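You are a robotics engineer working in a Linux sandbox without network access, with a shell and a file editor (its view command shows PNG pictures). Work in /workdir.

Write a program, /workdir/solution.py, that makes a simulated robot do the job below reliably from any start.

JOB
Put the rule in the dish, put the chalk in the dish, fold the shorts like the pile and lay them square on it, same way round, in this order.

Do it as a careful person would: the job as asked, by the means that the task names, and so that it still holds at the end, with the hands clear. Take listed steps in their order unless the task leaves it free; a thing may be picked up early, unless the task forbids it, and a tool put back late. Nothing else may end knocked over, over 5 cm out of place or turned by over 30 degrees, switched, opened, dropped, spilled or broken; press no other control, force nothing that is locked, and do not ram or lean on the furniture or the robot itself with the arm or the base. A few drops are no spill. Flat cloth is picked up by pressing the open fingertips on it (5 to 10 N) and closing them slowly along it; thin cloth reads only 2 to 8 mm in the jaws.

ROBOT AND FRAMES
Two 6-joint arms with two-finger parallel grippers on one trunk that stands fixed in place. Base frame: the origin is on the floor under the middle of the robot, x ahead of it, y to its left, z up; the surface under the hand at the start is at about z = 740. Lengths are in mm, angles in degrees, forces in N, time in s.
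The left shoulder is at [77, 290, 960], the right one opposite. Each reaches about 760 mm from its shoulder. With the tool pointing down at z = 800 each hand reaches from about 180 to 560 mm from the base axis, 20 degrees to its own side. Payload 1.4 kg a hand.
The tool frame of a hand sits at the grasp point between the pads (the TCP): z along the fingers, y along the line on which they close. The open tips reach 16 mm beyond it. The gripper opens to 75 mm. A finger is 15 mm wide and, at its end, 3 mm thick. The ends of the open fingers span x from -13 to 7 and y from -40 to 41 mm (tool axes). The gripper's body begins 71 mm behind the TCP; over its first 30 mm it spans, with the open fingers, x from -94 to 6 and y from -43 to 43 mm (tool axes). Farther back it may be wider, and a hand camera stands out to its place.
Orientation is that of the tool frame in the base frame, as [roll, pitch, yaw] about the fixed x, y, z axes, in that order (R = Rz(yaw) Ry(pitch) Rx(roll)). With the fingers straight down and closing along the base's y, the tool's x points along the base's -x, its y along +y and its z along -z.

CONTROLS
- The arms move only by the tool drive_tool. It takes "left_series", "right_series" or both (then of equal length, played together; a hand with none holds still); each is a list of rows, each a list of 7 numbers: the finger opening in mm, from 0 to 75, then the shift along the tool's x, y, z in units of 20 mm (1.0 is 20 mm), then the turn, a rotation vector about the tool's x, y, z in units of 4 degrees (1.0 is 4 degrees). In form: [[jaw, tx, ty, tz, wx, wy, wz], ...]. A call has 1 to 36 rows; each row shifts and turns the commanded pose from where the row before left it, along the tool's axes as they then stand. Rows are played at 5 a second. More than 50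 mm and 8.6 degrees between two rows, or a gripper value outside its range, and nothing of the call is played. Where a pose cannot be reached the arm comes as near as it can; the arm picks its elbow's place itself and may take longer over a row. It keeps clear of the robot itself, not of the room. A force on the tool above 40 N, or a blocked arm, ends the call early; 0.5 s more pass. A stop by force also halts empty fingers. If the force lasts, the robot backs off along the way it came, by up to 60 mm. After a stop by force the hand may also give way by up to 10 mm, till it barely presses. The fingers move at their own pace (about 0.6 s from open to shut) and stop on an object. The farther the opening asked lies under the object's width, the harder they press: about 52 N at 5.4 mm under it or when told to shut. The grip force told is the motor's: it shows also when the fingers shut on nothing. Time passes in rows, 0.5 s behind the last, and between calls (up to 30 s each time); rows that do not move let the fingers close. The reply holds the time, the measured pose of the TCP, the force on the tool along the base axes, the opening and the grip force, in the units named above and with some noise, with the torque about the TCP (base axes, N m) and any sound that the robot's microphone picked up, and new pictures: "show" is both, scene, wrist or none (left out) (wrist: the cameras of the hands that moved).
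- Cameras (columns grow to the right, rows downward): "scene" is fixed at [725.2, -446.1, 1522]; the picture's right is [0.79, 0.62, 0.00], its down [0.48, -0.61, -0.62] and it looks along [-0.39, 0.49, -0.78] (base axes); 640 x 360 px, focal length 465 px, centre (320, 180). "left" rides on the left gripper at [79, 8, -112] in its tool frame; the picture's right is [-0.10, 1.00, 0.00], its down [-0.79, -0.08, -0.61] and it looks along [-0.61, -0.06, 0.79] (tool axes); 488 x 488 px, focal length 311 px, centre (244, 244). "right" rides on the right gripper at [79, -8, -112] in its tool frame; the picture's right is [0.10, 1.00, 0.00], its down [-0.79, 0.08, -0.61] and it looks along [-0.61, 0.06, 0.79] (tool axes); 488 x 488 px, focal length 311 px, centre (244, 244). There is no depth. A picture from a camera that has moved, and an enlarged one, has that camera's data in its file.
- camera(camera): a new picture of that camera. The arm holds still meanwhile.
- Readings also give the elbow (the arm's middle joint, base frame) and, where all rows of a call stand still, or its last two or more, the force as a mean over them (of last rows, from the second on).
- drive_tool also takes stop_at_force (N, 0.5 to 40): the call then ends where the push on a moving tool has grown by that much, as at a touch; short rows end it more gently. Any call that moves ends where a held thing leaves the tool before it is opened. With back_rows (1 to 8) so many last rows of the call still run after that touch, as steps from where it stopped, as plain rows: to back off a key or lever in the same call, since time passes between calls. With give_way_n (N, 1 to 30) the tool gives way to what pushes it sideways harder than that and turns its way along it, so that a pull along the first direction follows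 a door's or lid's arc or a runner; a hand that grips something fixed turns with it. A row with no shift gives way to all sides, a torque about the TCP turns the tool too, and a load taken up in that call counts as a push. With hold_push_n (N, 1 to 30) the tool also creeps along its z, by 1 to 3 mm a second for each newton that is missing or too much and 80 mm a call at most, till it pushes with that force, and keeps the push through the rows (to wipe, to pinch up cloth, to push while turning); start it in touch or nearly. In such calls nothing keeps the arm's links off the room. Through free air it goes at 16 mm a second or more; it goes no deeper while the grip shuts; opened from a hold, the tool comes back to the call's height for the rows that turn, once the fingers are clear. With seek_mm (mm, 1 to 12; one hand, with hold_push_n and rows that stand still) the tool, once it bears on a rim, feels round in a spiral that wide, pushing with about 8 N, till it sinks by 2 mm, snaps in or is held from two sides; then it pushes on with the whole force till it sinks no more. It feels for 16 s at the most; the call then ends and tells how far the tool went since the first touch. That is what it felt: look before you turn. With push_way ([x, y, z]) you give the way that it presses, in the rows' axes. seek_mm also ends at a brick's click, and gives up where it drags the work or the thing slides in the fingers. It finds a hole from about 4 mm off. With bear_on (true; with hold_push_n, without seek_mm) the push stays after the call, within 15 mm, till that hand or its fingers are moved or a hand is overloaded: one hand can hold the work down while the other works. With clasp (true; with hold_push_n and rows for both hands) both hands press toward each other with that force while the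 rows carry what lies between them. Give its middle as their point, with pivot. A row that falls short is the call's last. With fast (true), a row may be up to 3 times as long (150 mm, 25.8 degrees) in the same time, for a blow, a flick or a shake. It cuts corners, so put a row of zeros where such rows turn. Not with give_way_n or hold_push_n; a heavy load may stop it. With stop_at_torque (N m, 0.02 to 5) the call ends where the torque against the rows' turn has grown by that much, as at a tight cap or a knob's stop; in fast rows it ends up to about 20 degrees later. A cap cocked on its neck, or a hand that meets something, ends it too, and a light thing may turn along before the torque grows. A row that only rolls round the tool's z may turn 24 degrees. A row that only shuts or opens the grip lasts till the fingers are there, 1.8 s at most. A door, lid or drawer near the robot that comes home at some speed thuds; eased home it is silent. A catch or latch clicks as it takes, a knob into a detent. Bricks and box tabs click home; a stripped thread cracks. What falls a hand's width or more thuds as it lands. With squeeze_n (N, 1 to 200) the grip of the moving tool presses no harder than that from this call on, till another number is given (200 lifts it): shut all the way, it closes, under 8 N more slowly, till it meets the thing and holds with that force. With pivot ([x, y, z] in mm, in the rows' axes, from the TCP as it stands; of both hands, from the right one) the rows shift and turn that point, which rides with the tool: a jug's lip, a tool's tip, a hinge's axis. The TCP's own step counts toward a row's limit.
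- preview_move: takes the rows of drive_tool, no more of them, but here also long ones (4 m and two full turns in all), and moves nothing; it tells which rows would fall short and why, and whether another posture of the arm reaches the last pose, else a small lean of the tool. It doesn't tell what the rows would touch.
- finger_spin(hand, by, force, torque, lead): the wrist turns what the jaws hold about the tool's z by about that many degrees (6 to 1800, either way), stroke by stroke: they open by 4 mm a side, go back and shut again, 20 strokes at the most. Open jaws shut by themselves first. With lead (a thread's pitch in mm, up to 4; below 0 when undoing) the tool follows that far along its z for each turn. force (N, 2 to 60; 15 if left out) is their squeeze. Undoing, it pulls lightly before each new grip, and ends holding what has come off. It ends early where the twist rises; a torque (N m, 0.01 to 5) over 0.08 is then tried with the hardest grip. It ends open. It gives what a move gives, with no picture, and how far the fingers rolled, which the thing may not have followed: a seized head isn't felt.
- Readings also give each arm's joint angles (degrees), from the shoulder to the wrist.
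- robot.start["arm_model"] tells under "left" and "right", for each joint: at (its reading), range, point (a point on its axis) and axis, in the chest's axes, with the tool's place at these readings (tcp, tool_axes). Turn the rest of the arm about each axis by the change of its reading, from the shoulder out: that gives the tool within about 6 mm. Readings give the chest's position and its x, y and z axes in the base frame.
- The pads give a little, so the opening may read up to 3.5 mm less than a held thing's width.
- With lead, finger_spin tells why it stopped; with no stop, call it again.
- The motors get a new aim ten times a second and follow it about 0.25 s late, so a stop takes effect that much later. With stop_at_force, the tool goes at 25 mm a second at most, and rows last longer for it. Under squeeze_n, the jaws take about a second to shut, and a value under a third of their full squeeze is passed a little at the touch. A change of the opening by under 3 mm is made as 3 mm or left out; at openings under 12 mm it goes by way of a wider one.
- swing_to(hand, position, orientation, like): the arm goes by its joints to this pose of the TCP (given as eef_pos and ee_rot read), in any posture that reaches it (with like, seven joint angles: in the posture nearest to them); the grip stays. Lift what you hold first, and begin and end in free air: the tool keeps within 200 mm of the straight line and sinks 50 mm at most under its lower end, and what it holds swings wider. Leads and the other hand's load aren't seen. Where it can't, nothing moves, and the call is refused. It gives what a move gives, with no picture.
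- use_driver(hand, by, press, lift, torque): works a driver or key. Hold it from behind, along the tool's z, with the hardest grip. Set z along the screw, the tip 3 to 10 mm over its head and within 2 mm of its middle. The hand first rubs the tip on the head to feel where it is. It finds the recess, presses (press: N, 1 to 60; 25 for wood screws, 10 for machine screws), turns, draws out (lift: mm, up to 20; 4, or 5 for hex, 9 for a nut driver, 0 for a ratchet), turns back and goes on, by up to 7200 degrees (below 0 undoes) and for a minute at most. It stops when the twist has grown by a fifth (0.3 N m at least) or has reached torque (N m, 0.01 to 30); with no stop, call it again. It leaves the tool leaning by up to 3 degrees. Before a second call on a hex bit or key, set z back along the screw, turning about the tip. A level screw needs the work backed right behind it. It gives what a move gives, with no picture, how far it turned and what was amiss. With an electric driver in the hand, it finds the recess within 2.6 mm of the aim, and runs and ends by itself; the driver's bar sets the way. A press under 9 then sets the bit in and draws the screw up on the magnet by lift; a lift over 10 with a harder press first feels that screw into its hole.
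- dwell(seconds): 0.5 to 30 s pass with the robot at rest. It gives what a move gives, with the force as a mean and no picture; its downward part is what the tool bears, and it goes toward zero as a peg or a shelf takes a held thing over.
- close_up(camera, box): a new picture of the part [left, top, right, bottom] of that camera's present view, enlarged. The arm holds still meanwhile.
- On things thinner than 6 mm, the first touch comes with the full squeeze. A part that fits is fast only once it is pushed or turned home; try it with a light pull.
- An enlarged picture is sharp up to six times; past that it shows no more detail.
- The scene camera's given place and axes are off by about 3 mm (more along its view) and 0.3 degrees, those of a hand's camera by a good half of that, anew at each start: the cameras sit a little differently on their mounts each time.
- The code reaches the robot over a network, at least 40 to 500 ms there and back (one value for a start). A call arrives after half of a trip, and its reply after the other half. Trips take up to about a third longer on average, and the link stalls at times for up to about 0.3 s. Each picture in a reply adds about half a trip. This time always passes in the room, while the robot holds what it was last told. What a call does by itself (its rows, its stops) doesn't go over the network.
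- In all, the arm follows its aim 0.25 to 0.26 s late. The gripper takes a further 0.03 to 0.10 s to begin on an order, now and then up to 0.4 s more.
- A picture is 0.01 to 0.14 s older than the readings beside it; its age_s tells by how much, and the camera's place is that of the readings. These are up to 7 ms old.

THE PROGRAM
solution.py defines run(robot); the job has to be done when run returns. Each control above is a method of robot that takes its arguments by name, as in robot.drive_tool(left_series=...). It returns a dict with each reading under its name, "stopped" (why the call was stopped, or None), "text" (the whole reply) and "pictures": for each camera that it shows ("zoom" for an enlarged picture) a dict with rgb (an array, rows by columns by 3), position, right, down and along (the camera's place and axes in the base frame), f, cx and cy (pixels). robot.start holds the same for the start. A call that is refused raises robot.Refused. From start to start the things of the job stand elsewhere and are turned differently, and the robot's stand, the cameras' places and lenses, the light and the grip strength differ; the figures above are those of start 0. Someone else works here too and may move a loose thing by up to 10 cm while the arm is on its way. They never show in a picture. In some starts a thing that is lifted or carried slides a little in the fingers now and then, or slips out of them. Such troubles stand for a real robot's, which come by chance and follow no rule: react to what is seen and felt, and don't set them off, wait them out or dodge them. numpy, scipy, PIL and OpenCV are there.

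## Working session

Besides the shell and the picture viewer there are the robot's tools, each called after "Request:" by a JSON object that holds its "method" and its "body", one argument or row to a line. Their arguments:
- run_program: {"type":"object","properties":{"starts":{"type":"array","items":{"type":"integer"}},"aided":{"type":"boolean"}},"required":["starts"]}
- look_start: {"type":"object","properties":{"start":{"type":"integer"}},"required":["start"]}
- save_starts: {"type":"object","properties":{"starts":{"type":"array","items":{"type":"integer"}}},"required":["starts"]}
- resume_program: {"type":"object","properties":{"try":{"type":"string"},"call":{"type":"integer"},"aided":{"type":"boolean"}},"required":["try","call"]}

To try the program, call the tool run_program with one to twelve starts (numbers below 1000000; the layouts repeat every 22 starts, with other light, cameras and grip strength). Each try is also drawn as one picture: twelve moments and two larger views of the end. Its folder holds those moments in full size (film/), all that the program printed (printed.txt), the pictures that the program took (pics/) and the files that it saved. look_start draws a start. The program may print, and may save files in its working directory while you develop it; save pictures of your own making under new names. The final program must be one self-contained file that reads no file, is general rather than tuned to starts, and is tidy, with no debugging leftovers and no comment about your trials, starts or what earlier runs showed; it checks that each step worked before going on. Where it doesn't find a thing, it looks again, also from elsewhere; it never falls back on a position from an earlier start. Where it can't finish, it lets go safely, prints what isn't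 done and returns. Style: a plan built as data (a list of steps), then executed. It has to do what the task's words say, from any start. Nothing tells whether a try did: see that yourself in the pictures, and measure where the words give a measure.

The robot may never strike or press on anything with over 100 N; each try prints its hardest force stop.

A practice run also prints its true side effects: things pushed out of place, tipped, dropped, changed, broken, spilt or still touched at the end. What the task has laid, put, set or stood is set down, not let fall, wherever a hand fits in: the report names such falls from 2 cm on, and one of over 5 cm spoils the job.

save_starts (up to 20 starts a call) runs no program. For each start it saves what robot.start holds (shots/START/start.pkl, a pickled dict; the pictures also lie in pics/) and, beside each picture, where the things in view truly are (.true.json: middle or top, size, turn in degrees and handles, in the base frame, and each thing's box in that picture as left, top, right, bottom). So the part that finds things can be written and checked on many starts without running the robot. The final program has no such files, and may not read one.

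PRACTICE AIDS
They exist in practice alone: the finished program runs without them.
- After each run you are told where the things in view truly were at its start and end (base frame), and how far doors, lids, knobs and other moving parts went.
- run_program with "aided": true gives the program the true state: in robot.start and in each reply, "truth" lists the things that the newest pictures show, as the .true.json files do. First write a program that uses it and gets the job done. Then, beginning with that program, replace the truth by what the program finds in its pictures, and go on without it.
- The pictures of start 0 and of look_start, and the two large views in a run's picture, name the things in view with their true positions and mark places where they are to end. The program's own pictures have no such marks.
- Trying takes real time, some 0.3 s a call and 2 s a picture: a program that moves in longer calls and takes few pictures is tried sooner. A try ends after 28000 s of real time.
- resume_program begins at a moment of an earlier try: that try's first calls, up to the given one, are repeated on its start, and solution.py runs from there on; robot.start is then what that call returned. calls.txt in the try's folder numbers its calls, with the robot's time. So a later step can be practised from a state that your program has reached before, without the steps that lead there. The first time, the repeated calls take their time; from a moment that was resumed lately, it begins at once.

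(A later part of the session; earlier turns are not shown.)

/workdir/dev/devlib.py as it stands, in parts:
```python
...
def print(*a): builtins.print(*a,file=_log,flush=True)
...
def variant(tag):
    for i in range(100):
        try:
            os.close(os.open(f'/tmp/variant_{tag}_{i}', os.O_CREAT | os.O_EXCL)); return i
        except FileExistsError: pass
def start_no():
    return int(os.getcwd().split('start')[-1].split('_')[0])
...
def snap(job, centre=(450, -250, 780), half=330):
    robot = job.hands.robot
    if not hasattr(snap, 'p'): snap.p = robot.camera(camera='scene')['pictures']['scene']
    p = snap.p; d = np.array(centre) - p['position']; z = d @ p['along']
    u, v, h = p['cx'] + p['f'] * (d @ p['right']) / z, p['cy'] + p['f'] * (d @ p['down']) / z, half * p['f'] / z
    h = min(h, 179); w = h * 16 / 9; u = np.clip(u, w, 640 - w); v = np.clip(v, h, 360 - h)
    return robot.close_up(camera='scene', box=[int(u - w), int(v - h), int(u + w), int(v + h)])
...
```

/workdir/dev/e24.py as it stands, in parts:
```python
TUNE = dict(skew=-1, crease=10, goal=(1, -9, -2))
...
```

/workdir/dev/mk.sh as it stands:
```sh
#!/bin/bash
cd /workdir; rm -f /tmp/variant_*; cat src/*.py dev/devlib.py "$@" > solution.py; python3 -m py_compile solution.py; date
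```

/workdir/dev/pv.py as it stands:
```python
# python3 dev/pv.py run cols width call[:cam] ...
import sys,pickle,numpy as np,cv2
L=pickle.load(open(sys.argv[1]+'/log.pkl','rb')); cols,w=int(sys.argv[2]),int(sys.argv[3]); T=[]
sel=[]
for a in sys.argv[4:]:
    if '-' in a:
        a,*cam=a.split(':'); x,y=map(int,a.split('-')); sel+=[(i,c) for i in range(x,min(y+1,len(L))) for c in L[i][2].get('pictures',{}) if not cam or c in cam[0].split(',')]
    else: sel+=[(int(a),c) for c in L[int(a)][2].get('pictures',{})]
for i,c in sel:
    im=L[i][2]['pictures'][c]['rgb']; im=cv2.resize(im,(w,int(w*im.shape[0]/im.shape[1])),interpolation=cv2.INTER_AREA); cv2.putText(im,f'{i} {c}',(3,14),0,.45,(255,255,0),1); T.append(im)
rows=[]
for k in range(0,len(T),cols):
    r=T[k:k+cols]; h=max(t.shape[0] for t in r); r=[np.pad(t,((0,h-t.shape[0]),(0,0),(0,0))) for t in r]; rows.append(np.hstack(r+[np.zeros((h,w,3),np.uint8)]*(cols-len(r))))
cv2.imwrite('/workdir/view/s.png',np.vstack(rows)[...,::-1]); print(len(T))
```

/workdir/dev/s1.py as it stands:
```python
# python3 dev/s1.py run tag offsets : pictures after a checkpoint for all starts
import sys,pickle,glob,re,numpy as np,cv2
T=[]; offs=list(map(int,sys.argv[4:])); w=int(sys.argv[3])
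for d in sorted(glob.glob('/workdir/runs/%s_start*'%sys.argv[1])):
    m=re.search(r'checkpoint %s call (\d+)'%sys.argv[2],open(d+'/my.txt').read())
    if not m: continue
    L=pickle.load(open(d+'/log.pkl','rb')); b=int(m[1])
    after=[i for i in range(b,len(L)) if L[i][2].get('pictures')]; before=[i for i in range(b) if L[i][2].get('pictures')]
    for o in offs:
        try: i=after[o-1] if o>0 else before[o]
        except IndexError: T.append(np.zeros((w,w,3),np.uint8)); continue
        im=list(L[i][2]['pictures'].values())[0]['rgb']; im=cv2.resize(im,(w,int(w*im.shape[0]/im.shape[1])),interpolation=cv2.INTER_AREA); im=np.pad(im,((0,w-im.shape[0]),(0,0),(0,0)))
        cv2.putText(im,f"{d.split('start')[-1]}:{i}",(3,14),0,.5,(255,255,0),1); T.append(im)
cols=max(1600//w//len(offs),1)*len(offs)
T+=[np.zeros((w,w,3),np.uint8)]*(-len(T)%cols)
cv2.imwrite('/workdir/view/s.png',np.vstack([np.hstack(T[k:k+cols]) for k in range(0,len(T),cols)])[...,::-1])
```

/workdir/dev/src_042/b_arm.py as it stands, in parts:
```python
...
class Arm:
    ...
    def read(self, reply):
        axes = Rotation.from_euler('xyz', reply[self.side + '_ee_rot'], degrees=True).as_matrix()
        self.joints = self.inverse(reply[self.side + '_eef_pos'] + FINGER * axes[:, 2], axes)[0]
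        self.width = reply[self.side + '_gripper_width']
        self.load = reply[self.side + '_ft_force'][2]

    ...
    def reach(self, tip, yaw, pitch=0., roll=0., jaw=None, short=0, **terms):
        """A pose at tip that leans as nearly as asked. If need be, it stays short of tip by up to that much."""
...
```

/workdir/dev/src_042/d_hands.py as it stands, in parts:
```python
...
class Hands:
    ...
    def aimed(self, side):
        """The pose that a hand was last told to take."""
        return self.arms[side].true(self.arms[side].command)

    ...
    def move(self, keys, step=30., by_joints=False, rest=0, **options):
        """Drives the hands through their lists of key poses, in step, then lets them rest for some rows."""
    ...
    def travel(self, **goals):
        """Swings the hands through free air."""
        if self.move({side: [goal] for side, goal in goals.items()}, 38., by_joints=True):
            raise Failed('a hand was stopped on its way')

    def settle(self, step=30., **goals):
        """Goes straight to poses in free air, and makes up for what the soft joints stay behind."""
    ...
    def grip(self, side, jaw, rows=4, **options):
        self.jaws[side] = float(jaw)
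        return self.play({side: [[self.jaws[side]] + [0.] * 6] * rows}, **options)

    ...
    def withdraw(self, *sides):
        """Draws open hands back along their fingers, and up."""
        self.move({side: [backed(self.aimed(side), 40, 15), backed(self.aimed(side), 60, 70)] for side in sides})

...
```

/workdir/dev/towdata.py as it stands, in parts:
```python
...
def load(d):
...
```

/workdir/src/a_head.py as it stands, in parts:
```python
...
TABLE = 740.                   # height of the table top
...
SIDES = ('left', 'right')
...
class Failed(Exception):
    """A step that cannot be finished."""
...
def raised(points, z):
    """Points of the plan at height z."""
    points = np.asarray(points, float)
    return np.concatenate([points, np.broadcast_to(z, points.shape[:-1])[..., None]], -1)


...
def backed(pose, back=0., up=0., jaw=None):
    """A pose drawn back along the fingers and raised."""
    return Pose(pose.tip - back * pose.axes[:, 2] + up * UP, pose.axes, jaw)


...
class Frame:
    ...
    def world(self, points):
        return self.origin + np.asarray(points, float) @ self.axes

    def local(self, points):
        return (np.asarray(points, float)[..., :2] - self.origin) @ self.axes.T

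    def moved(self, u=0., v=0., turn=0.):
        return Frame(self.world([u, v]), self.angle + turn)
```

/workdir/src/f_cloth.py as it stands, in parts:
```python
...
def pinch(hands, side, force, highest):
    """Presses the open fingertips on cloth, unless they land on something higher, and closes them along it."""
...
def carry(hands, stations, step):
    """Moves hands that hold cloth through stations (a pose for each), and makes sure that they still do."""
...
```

```bash
cd /workdir && python3 dev/pv.py runs/043_start12 4 400 159-235; grep -A1 "S1 result\|S2 result" runs/043_start*/my.txt | grep "S2 result" | cut -c1-200; for d in runs/043_start*; do grep -B1 "^locate_halved" $d/my.txt | head -1 | cut -c1-200; done
```

```text
25
runs/043_start0/my.txt:S2 result F(732.0 -54.0 -1.8) corners [[-54, -294], [0, 0], [-263, 5], [-265, -259]] own [[-87, -288], [-54, -294], [0, -190], [-9, -189]] top 782.0
runs/043_start12/my.txt:S2 result F(726.0 -35.0 0.6) corners [[-267, -266], [-51, -274], [-2, 7], [-267, -1]] own [[-95, -287], [-51, -274], [0, -179], [0, -195]] top 786.0
runs/043_start15/my.txt:S2 result F(711.0 -46.0 0.9) corners [[-259, -267], [-64, -293], [0, 0], [-268, -11]] own [[-84, -254], [-64, -293], [0, -195], [-9, -181]] top 781.0
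runs/043_start17/my.txt:S2 result F(716.0 -34.0 2.2) corners [[-275, -259], [-78, -308], [0, 4], [-254, 8]] own [[-94, -288], [-78, -308], [0, -181], [-12, -192]] top 784.0
runs/043_start19/my.txt:S2 result F(716.0 -44.0 0.6) corners [[-278, -264], [-75, -291], [-1, 7], [-274, -1]] own [[-99, -298], [-75, -291], [0, -177], [-5, -195]] top 783.0
runs/043_start2/my.txt:S2 result F(715.0 -49.0 2.2) corners [[-272, -256], [-57, -299], [-2, 5], [-255, 3]] own [[-96, -302], [-57, -299], [0, -181], [-13, -192]] top 785.0
runs/043_start20/my.txt:S2 result F(703.0 -50.0 1.8) corners [[-260, -257], [-49, -307], [0, 0], [-237, 5]] own [[-79, -314], [-49, -307], [0, -196], [-4, -181]] top 786.0
runs/043_start21/my.txt:S2 result F(705.0 -49.0 1.2) corners [[-271, -260], [-83, -317], [0, 0], [-258, 4]] own [[-100, -313], [-83, -317], [0, -188], [-11, -189]] top 789.0
runs/043_start40/my.txt:S2 result F(732.0 94.0 9.0) corners [[-247, -275], [-54, -290], [0, 0], [-266, -10]] own [[-95, -283], [-54, -290], [0, -197], [-11, -184]] top 778.0
runs/043_start5/my.txt:S2 result F(711.0 -22.0 2.1) corners [[-253, -283], [-62, -313], [0, 0], [-266, -10]] own [[-80, -295], [-62, -313], [0, -195], [-6, -186]] top 782.0
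runs/043_start7/my.txt:S2 result F(719.0 -51.0 -2.4) corners [[-60, -305], [0, 0], [-261, -10], [-256, -273]] own [[-74, -296], [-60, -305], [0, -194], [-3, -186]] top 781.0
runs/043_start9/my.txt:S2 result F(730.0 -46.0 0.0) corners [[-260, -279], [-74, -303], [0, 0], [-268, -6]] own [[-100, -313], [-74, -303], [0, -188], [-5, -192]] top 787.0
   track 171 F(450.8 -16.1 0.6) -> F(461.0 -15.4 -0.3) sd [0.6 0.4 0.2] z 744.6 truth [[-175, -296], [-188, -317], [292, -196], [275, -196], [290, -9]]
   track 183 F(450.9 2.0 -0.7) -> F(445.7 -2.2 1.0) sd [0.9 0.6 0.2] z 745.7 truth [[-164, -319], [-188, -305], [294, -197], [289, -202], [296, -12]]
   track 146 F(445.4 -13.2 0.2) -> F(453.0 -13.8 0.2) sd [0.6 0.4 0.1] z 744.9 truth [[-175, -285], [-188, -318], [289, -197], [279, -180], [290, -4]]
   track 145 F(445.8 -6.2 -0.6) -> F(449.9 -5.7 -0.3) sd [0.8 0.4 0.2] z 744.9 truth [[-171, -301], [-182, -314], [297, -192], [289, -194], [294, -1]]
   track 164 F(449.9 -1.0 -0.4) -> F(451.6 -5.0 0.3) sd [0.8 0.5 0.2] z 744.7 truth [[-165, -315], [-192, -310], [288, -196], [277, -212], [287, -17]]
   track 148 F(449.8 -10.0 0.4) -> F(456.4 -9.6 -0.1) sd [0.7 0.4 0.2] z 744.7 truth [[-164, -316], [-189, -319], [292, -200], [275, -210], [290, -20]]
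   track 167 F(444.9 -15.2 -1.0) -> F(453.8 -16.8 -1.2) sd [0.7 0.4 0.2] z 745.4 truth [[-167, -311], [-183, -316], [294, -196], [287, -191], [295, -5]]
   track 146 F(443.2 -14.7 -0.9) -> F(448.5 -14.9 -1.1) sd [0.6 0.4 0.1] z 744.0 truth [[-174, -310], [-188, -318], [292, -201], [284, -195], [293, -6]]
   track 167 F(426.7 -27.1 -4.4) -> F(446.2 -39.8 -8.4) sd [0.7 0.4 0.2] z 743.9 truth [[-167, -295], [-183, -316], [295, -195], [276, -184], [292, 0]]
   track 171 F(447.1 -13.0 2.1) -> F(452.4 -15.1 2.9) sd [0.7 0.4 0.1] z 745.0 truth [[-186, -282], [-197, -311], [284, -194], [271, -177], [283, 4]]
   track 178 F(446.1 -12.8 -1.5) -> F(449.3 -13.5 -1.0) sd [0.7 0.4 0.1] z 744.3 truth [[-177, -311], [-188, -319], [293, -202], [287, -189], [293, -5]]
   track 146 F(453.4 -7.7 -0.7) -> F(461.2 -9.4 -1.9) sd [0.7 0.5 0.2] z 745.3 truth [[-158, -331], [-183, -319], [297, -195], [287, -197], [293, -7]]
```

View /workdir/view/s.png

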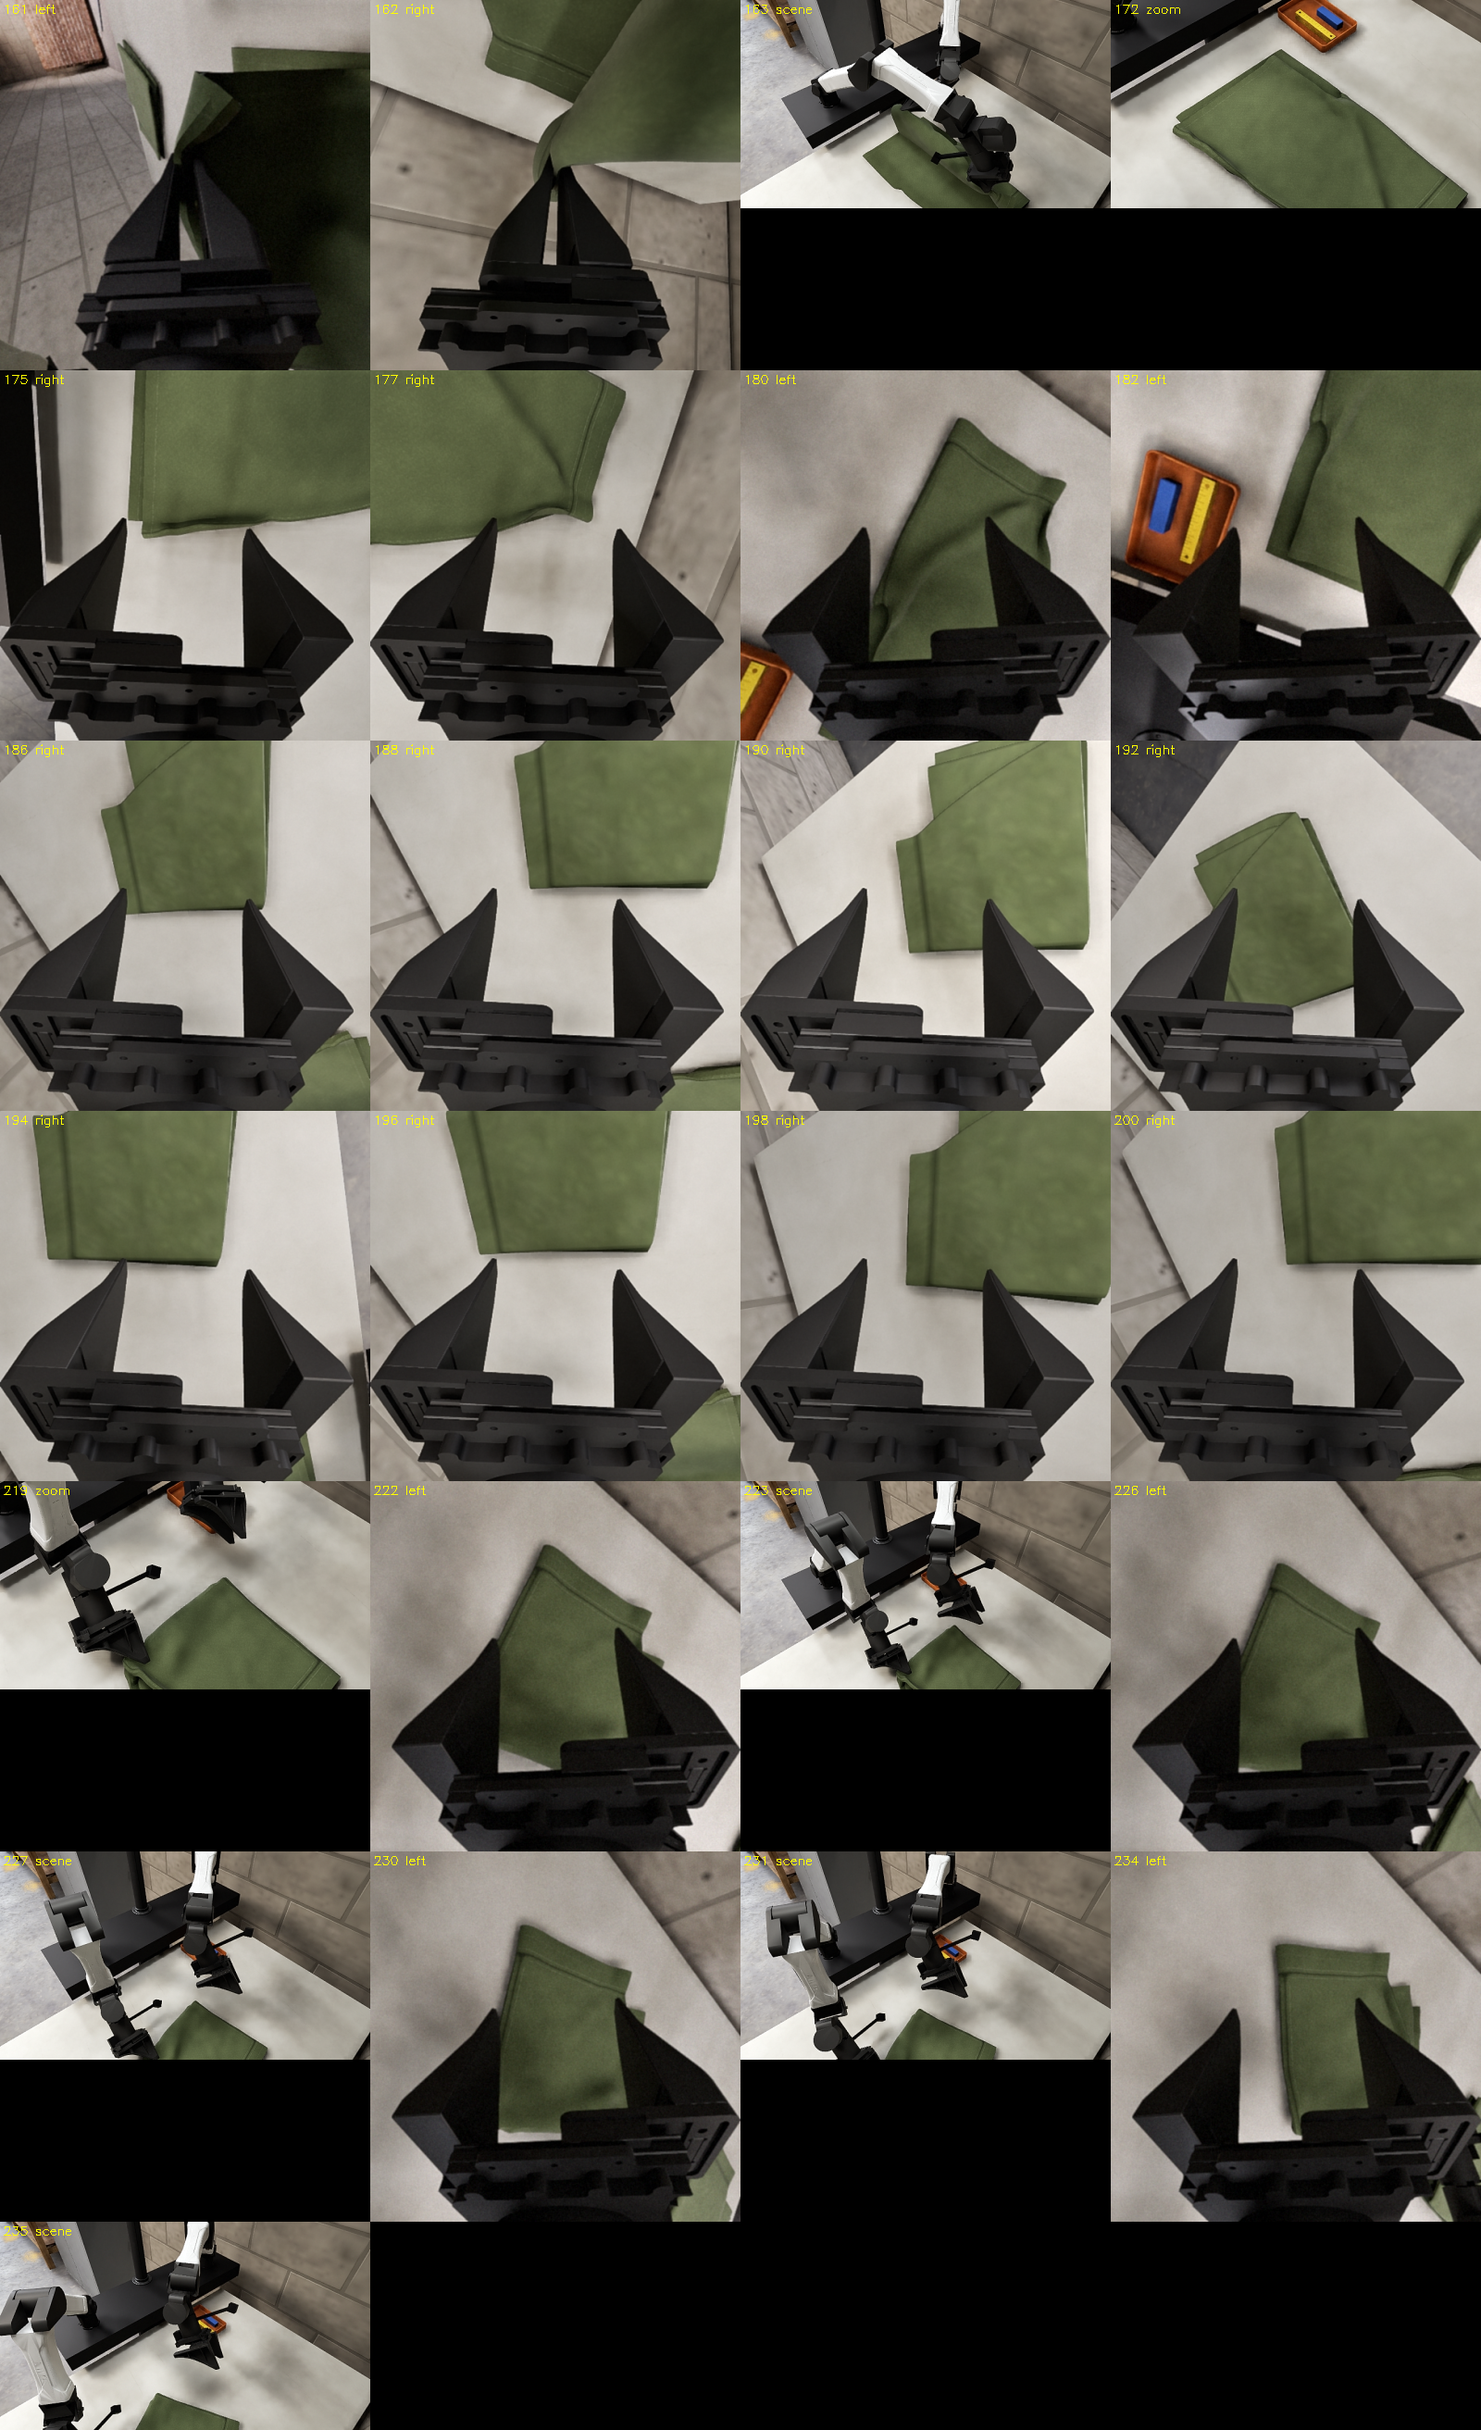

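```bash
cd /workdir && cat > dev/t40.py <<'E'
import sys,glob,re,pickle,numpy as np
np.set_printoptions(precision=1,suppress=True,linewidth=200)
R=[];N=[]
for d in sorted(sum([glob.glob('/workdir/runs/%s_start*'%a) for a in sys.argv[1:]],[])):
    txt=open(d+'/my.txt').read(); m=re.search(r'LAID corners (\[\[.*?\]\]) own (\[\[.*?\]\]) z (\[.*?\]) top (\S+)',txt)
    s2=re.search(r'S2 result F\((.*?)\) corners (\[\[.*?\]\]) own (\[\[.*?\]\])',txt)
    h=re.search(r'track \d+ \S+ \S+ \S+ -> F\((.*?)\) .* truth (\[\[.*?\]\])\nlocate_halved',txt)
    if not (m and s2 and h): continue
    T=eval(re.search(r'TUNE (\{.*\})',txt)[1]); C,O=(np.array(eval(m[i])) for i in (1,2)); P=np.r_[C,O]; H=np.array(eval(h[2])); C2,O2=np.array(eval(s2[2])),np.array(eval(s2[3]))
    sp=C2[np.argmax(C2@[-1,1])]; oc=C2[np.argmax(C2@[-1,-1])]
    L=pickle.load(open(d+'/log.pkl','rb')); t=[t for c in L for t in c[2].get('truth',[]) if t['name']=='work shorts'][-1]
    row=[T.get('skew',0),T['crease'],*H[0],*H[1],*H[3],*H[4],*O2[0],*O2[1],*sp,*oc,np.ptp(P[:,1])]
    print(d.split('/')[-1].replace('_start',':').ljust(8),'skew %2d cr %2d | halved L %4d %4d R %4d %4d LW %4d %4d neck %4d %4d | S2 L %4d %4d R %4d %4d spine %4d %3d outer %4d %4d | width %d'%tuple(row),t.get('size'),t.get('yaw'))
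    R.append(row)
pickle.dump(np.array(R),open('/tmp/t40.pkl','wb'))
E
python3 dev/t40.py 041 042 043; python3 - <<'E'
import pickle
L=pickle.load(open('/workdir/runs/043_start12/log.pkl','rb'))
print([t for c in L for t in c[2].get('truth',[]) if t['name']=='work shorts'][-1])
print([t for c in L for t in c[2].get('truth',[]) if t['name']=='folded shorts'][-2:])
E
```

```text
042:11   skew  1 cr  6 | halved L -164 -309 R -181 -319 LW  290 -201 neck  296  -10 | S2 L -100 -286 R  -81 -297 spine -271  -2 outer -275 -264 | width 301 None None
042:12   skew  1 cr  6 | halved L -167 -318 R -184 -314 LW  292 -195 neck  289   -3 | S2 L -109 -297 R  -86 -303 spine -246   6 outer -270 -268 | width 313 None None
042:14   skew  0 cr  6 | halved L -182 -302 R -194 -319 LW  281 -184 neck  285   -3 | S2 L -108 -301 R  -75 -308 spine -263  -7 outer -268 -278 | width 302 None None
042:16   skew  0 cr  6 | halved L -163 -314 R -184 -316 LW  289 -191 neck  294   -3 | S2 L  -79 -310 R  -64 -310 spine -251 -12 outer -263 -268 | width 306 None None
042:17   skew  0 cr  6 | halved L -164 -316 R -184 -299 LW  290 -205 neck  300  -10 | S2 L -100 -298 R  -75 -285 spine -266   5 outer -276 -275 | width 294 None None
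042:18   skew  0 cr  6 | halved L -168 -306 R -186 -319 LW  276 -195 neck  293  -13 | S2 L -117 -285 R  -79 -298 spine -270   6 outer -280 -254 | width 306 None None
042:19   skew  1 cr  6 | halved L -172 -318 R -193 -311 LW  285 -202 neck  288  -10 | S2 L -101 -300 R  -77 -291 spine -271  -1 outer -279 -268 | width 292 None None
042:4    skew  1 cr  6 | halved L -175 -313 R -187 -315 LW  287 -193 neck  293   -5 | S2 L -107 -297 R  -85 -292 spine -262 -10 outer -267 -273 | width 301 None None
042:40   skew  1 cr  6 | halved L -159 -318 R -185 -312 LW  279 -200 neck  297  -13 | S2 L -112 -281 R  -54 -274 spine -270 -13 outer -267 -269 | width 269 None None
042:62   skew  1 cr  6 | halved L -173 -309 R -183 -317 LW  281 -190 neck  292   -4 | S2 L -116 -287 R  -81 -294 spine -268   0 outer -273 -271 | width 294 None None
042:7    skew  1 cr  6 | halved L -164 -312 R -189 -307 LW  284 -208 neck  293  -14 | S2 L -114 -294 R  -83 -281 spine -274   6 outer -268 -280 | width 294 None None
042:9    skew  1 cr  6 | halved L -159 -316 R -185 -308 LW  291 -208 neck  299  -15 | S2 L -115 -286 R  -76 -269 spine -278   5 outer -280 -265 | width 298 None None
043:0    skew -1 cr 10 | halved L -175 -296 R -188 -317 LW  275 -196 neck  290   -9 | S2 L  -87 -288 R  -54 -294 spine -263   5 outer -265 -259 | width 296 None None
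043:12   skew -1 cr 10 | halved L -164 -319 R -188 -305 LW  289 -202 neck  296  -12 | S2 L  -95 -287 R  -51 -274 spine -267  -1 outer -267 -266 | width 279 None None
043:15   skew -1 cr 10 | halved L -175 -285 R -188 -318 LW  279 -180 neck  290   -4 | S2 L  -84 -254 R  -64 -293 spine -268 -11 outer -259 -267 | width 302 None None
043:17   skew -1 cr 10 | halved L -171 -301 R -182 -314 LW  289 -194 neck  294   -1 | S2 L  -94 -288 R  -78 -308 spine -254   8 outer -275 -259 | width 320 None None
043:19   skew -1 cr 10 | halved L -165 -315 R -192 -310 LW  277 -212 neck  287  -17 | S2 L  -99 -298 R  -75 -291 spine -274  -1 outer -278 -264 | width 292 None None
043:2    skew -1 cr 10 | halved L -164 -316 R -189 -319 LW  275 -210 neck  290  -20 | S2 L  -96 -302 R  -57 -299 spine -255   3 outer -272 -256 | width 300 None None
043:20   skew -1 cr 10 | halved L -167 -311 R -183 -316 LW  287 -191 neck  295   -5 | S2 L  -79 -314 R  -49 -307 spine -237   5 outer -260 -257 | width 324 None None
043:21   skew -1 cr 10 | halved L -174 -310 R -188 -318 LW  284 -195 neck  293   -6 | S2 L -100 -313 R  -83 -317 spine -258   4 outer -271 -260 | width 331 None None
043:40   skew -1 cr 10 | halved L -167 -295 R -183 -316 LW  276 -184 neck  292    0 | S2 L  -95 -283 R  -54 -290 spine -266 -10 outer -247 -275 | width 298 None None
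043:5    skew -1 cr 10 | halved L -186 -282 R -197 -311 LW  271 -177 neck  283    4 | S2 L  -80 -295 R  -62 -313 spine -266 -10 outer -253 -283 | width 315 None None
043:7    skew -1 cr 10 | halved L -177 -311 R -188 -319 LW  287 -189 neck  293   -5 | S2 L  -74 -296 R  -60 -305 spine -261 -10 outer -256 -273 | width 308 None None
043:9    skew -1 cr 10 | halved L -158 -331 R -183 -319 LW  287 -197 neck  293   -7 | S2 L -100 -313 R  -74 -303 spine -268  -6 outer -260 -279 | width 299 None None
{'name': 'work shorts', 'centre': [420.0, -790.0, 781.0], 'corners': [[469.0, -960.0, 774.0], [606.0, -713.0, 784.0], [351.0, -633.0, 793.0], [259.0, -886.0, 787.0]], 'top_z': 801.0, 'own_corners': [[438.0, -952.0, 773.0], [469.0, -960.0, 774.0], [549.0, -888.0, 773.0], [540.0, -905.0, 791.0]], 'lies_open': 0.31, 'neck': [604.0, -721.0, 790.0]}
[{'name': 'folded shorts', 'centre': [425.0, -818.0, 764.0], 'size': [317.0, 278.0, 16.0], 'yaw': -108.0, 'tilt': 0, 'foot_top_z': [756.0, 772.0]}, {'name': 'folded shorts', 'centre': [417.0, -802.0, 748.0], 'size': [317.0, 278.0, 16.0], 'yaw': -110.0, 'tilt': 0, 'foot_top_z': [737.0, 758.0]}]
```

```bash
cd /workdir && cat > dev/e25.py <<'E'
exec(open('/workdir/dev/e24.py').read())
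def peek(job, tag, frame):
    job.hands.robot.camera(camera='scene'); t = job.hands.robot.truth['work shorts']; P = np.array(t['own_corners'] + [t['neck']])
    print('  peek', tag.ljust(6), np.c_[frame.local(P), P[:, 2] - 740].round().astype(int).tolist(), 'tips', [np.r_[frame.local(job.hands.pose(s).tip), job.hands.pose(s).tip[2] - 740].round().astype(int).tolist() for s in SIDES])
def fold_across(job):
    hands, shorts, frame = job.hands, job.shorts, job.frame
    crease = shorts.waist - job.pile.length + TUNE['crease']
    legs = crease - shorts.hem
    places = dict(left=(crease + TUNE['skew'], -40), right=(crease - TUNE['skew'], TUNE['inset'] - shorts.side(crease)))
    pitch = dict(left=32, right=12)
    def grips(ahead, height, roll, jaw=None, out=0):
        r = lambda side: (side == 'right') * (roll > 0)
        return {side: hands.arms[side].reach(raised(frame.moved(ahead, -out * TUNE['out'] - r(side) * TUNE['spread']).world(places[side]), TABLE + height + out * r(side) * TUNE['tilt']),
                                             frame.angle - 87, pitch[side], roll, jaw, level=1 + 20 * (roll == 0))
                for side in SIDES}
    hands.travel(**grips(0, 90, 0, 75))
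    hands.settle(**grips(0, 28, 0)); peek(job, 'before', frame)
    for side in SIDES:
        for _ in range(3):
            if pinch(hands, side, 12, TABLE + 30):
                break
            hands.grip(side, 75)
            hands.settle(**{side: grips(0, 28, 0)[side]})
        else:
            raise Failed(f'the {side} hand gets no hold of the crease')
    peek(job, 'pinch', frame)
    carry(hands, [grips(ahead * legs, height * legs, roll, out=out)
                  for ahead, height, roll, out in ((.14, .3, 10, 0), (.54, .7, 40, 0), (.92, 1.06, 65, 1))], 20.)
    peek(job, 'top', frame); snap(job, (600, -170, 850), 250)
    carry(hands, [grips(ahead * legs, height * legs, roll, out=out)
                  for ahead, height, roll, out in ((.92, .93, 65, 1), (.7, .75, 65, .7))], 15.)
    peek(job, 'down', frame)
    carry(hands, [grips(ahead * legs, height * legs, roll, out=out)
                  for ahead, height, roll, out in ((.44, .5, 60, .4), (.09, .14, 55, 0))], 15.)
    peek(job, 'end', frame)
    hands.move(dict(left=[backed(hands.aimed('left'), 0, 5, 40)]), rest=3)
    hands.withdraw('left')
    pose = hands.aimed('right')
    carry(hands, [dict(right=pose._replace(tip=pose.tip + raised([-20, -20] @ frame.axes, 0)))], 15.)
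    job.frame = frame.moved(shorts.waist - 25, -20)
    peek(job, 'pulled', frame)
PLAN = [s._replace(action=fold_across) if s.action.__name__ == 'fold_across' else s for s in PLAN[:9]]
TUNE.update(skew=0, out=0, spread=0, tilt=0, inset=30)
def setup(v):
    TUNE.update([{}, dict(spread=7), dict(out=15), dict(skew=4)][variant('s%d' % start_no())])
E
python3 - <<'E'
s=open('/workdir/dev/e25.py').read().replace("exec(open('/workdir/dev/e24.py').read())\n","")
open('/workdir/dev/e25.py','w').write(s)
E
dev/mk.sh dev/e24.py dev/e25.py
```

```text
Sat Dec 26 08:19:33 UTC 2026
```

Request:
{"method": "run_program", "body": {
  "starts": [12,12,12,12,40,40,40,40,15,15,15,15],
  "aided": true
}}

```text
start 12: the program ran to its end; ended at 353 s after 228 calls; force stops 0; side effects: crew shorts is still touched; picture: runs/044_start12/film.png
truly, at the start (base frame, mm): rule middle [494.0, 162.0, 751.0], turned -37.0 degrees; crew dish top [257.0, 96.0, 744.0], turned -90.0 degrees; chalk middle [501.0, 13.0, 751.0], turned 19.0 degrees; work shorts middle [418.0, -310.0, 743.0], its own corners (two of the hem, then the upper outer ends) [[209.0, 27.0, 746.0], [153.0, -605.0, 746.0], [641.0, -529.0, 747.0], [675.0, -137.0, 751.0]], the middle of its top edge [659.0, -331.0, 742.0], 100% lying open; dish middle [257.0, 96.0, 754.0], turned -90.0 degrees
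truly, at the end (base frame, mm): rule middle [272.0, 74.0, 755.0], turned 2.0 degrees; crew dish top [257.0, 96.0, 744.0], turned -90.0 degrees; chalk middle [275.0, 126.0, 755.0], turned 1.0 degrees; work shorts middle [566.0, -170.0, 753.0], its own corners (two of the hem, then the upper outer ends) [[616.0, -327.0, 741.0], [665.0, -319.0, 744.0], [712.0, -228.0, 742.0], [716.0, -240.0, 765.0]], the middle of its top edge [723.0, -46.0, 757.0], 31% lying open; dish middle [257.0, 96.0, 754.0], turned -90.0 degrees

start 40: the program ran to its end; ended at 473 s after 233 calls; force stops 1, the hardest at 46 N; side effects: crew shorts is still touched; picture: runs/044_start40/film.png
truly, at the start (base frame, mm): rule middle [530.0, 338.0, 751.0], turned 17.0 degrees; crew dish top [345.0, 335.0, 744.0], turned -91.0 degrees; chalk middle [656.0, 228.0, 751.0], turned -162.0 degrees; work shorts middle [518.0, -110.0, 743.0], its own corners (two of the hem, then the upper outer ends) [[309.0, 227.0, 746.0], [253.0, -405.0, 746.0], [741.0, -329.0, 747.0], [775.0, 63.0, 751.0]], the middle of its top edge [759.0, -131.0, 742.0], 100% lying open; dish middle [345.0, 335.0, 754.0], turned -91.0 degrees
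truly, at the end (base frame, mm): work shorts middle [614.0, -51.0, 751.0], its own corners (two of the hem, then the upper outer ends) [[677.0, -201.0, 741.0], [720.0, -211.0, 742.0], [773.0, -100.0, 744.0], [762.0, -90.0, 763.0]], the middle of its top edge [756.0, 95.0, 751.0], 31% lying open; dish middle [346.0, 335.0, 754.0], turned -91.0 degrees; folded shorts middle [472.0, -589.0, 748.0], turned -100.0 degrees

start 15: the program ran to its end; ended at 354 s after 190 calls; force stops 0; side effects: crew shorts is still touched; picture: runs/044_start15/film.png
truly, at the start (base frame, mm): rule middle [545.0, 255.0, 751.0], turned 124.0 degrees; crew dish top [301.0, 183.0, 744.0], turned -90.0 degrees; chalk middle [520.0, 63.0, 751.0], turned -24.0 degrees; work shorts middle [468.0, -260.0, 743.0], its own corners (two of the hem, then the upper outer ends) [[259.0, 77.0, 746.0], [203.0, -555.0, 746.0], [691.0, -479.0, 747.0], [725.0, -87.0, 751.0]], the middle of its top edge [709.0, -281.0, 742.0], 100% lying open; dish middle [301.0, 183.0, 754.0], turned -90.0 degrees
truly, at the end (base frame, mm): rule middle [299.0, 161.0, 755.0], turned 179.0 degrees; crew dish top [301.0, 183.0, 744.0], turned -90.0 degrees; chalk middle [297.0, 207.0, 755.0], turned -1.0 degrees; work shorts middle [567.0, -180.0, 750.0], its own corners (two of the hem, then the upper outer ends) [[635.0, -352.0, 742.0], [648.0, -356.0, 754.0], [721.0, -226.0, 744.0], [711.0, -229.0, 771.0]], the middle of its top edge [713.0, -39.0, 759.0], 31% lying open; dish middle [301.0, 183.0, 754.0], turned -90.0 degrees
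```

```bash
cd /workdir; for s in 12 40 15; do echo == $s; grep "peek\|S1 res\|S2 res\|! call\|checkpoint make_way" runs/044_start$s/my.txt | cut -c1-220; done; python3 dev/s1.py 044 make_way 400 3 4 5 6
```

```text
== 12
  ! call 122 None ["left hand out of reach, approached as far as the arm can: row 3 (row 3: the arm would meet the robot's body; short by 0.0 mm and 0.0 degrees)"]
  ! call 123 None ["left hand out of reach, approached as far as the arm can: row 1 (row 1: the arm would meet the robot's body; short by 2.0 mm and 0.0 degrees)"]
S1 result hem [17.2 -8.7] waist [-1.1  3. ] z [756. 742. 744. 770.] top 770.0
== checkpoint make_way call 201 clock 308.6 real 388
  peek before [[-169, -319, 16], [-186, -310, 2], [294, -196, 4], [293, -193, 30], [295, -3, 12]] tips [[22, -39, 30], [26, -255, 31]]
  peek pinch  [[-126, -314, 21], [-149, -305, 2], [274, -217, 3], [274, -217, 28], [283, -26, 15]] tips [[39, -58, -1], [31, -252, -3]]
  peek top    [[199, -304, 46], [249, -301, 22], [270, -216, 3], [293, -225, 13], [301, -32, 8]] tips [[211, -42, 199], [217, -251, 203]]
  peek down   [[171, -312, 1], [234, -299, 3], [270, -216, 2], [284, -225, 20], [296, -31, 14]] tips [[168, -43, 131], [172, -251, 138]]
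  peek end    [[173, -311, 1], [222, -304, 4], [270, -216, 2], [284, -225, 21], [295, -31, 14]] tips [[46, -46, 15], [48, -252, 21]]
  peek pulled [[174, -323, 1], [223, -315, 4], [269, -224, 3], [273, -236, 25], [280, -42, 17]] tips [[1, -15, 115], [26, -273, 18]]
S2 result F(723.0 -46.0 -3.5) corners [[-257, -271], [-41, -276], [0, 4], [-266, -8]] own [[-90, -287], [-41, -276], [0, -182], [5, -194]] top 787.0
== 40
S1 result hem [19.6 25.1] waist [-14.   19.7] z [769. 741. 745. 759.] top 771.0
  ! call 195 stopped in row 4 (left hand): the force on the tool passed its limit at 46 N (the readings are from after the stop); the commanded pose is now the measured one []
== checkpoint make_way call 207 clock 423.5 real 590
  peek before [[-162, -287, 28], [-183, -314, 3], [294, -194, 5], [279, -175, 20], [291, 4, 6]] tips [[25, -39, 25], [25, -256, 27]]
  peek pinch  [[-128, -291, 31], [-151, -318, 2], [282, -203, 5], [267, -185, 20], [280, -6, 9]] tips [[30, -51, 7], [31, -255, 1]]
  peek top    [[188, -291, 45], [237, -318, 22], [293, -204, 3], [295, -188, 13], [282, -8, 1]] tips [[216, -40, 198], [217, -253, 208]]
  peek down   [[188, -305, 1], [241, -313, 2], [290, -204, 5], [287, -186, 20], [284, -7, 4]] tips [[169, -41, 129], [173, -254, 139]]
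  peek end    [[181, -298, 1], [223, -311, 2], [287, -204, 5], [285, -186, 21], [289, -6, 4]] tips [[45, -43, 21], [46, -254, 21]]
  peek pulled [[178, -306, 1], [221, -319, 2], [281, -211, 4], [270, -201, 23], [276, -16, 11]] tips [[1, -11, 119], [25, -276, 16]]
S2 result F(756.0 95.0 5.0) corners [[-272, -260], [-62, -302], [0, 0], [-260, 4]] own [[-104, -288], [-62, -302], [0, -196], [-10, -185]] top 777.0
== 15
S1 result hem [17.1 11.8] waist [-10.9   5.1] z [767. 743. 745. 769.] top 769.0
== checkpoint make_way call 164 clock 306.8 real 382
  peek before [[-172, -304, 27], [-189, -316, 3], [290, -195, 5], [280, -190, 29], [288, -1, 11]] tips [[21, -40, 29], [22, -252, 28]]
  peek pinch  [[-139, -312, 26], [-154, -323, 3], [267, -207, 4], [256, -204, 27], [264, -14, 14]] tips [[28, -58, 4], [23, -251, 2]]
  peek top    [[201, -309, 43], [245, -318, 34], [265, -206, 2], [272, -206, 15], [279, -13, 2]] tips [[207, -46, 195], [210, -252, 205]]
  peek down   [[194, -322, 1], [220, -319, 3], [265, -206, 4], [263, -204, 25], [277, -13, 9]] tips [[161, -45, 127], [166, -252, 136]]
  peek end    [[180, -323, 2], [192, -327, 15], [265, -205, 4], [263, -203, 26], [273, -11, 14]] tips [[39, -47, 17], [41, -249, 20]]
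  peek pulled [[178, -336, 2], [191, -340, 14], [264, -210, 4], [254, -213, 31], [257, -23, 19]] tips [[-5, -16, 116], [21, -271, 18]]
S2 result F(713.0 -39.0 2.4) corners [[-270, -264], [-78, -314], [0, 0], [-261, 5]] own [[-91, -309], [-78, -314], [0, -187], [-10, -190]] top 785.0
```

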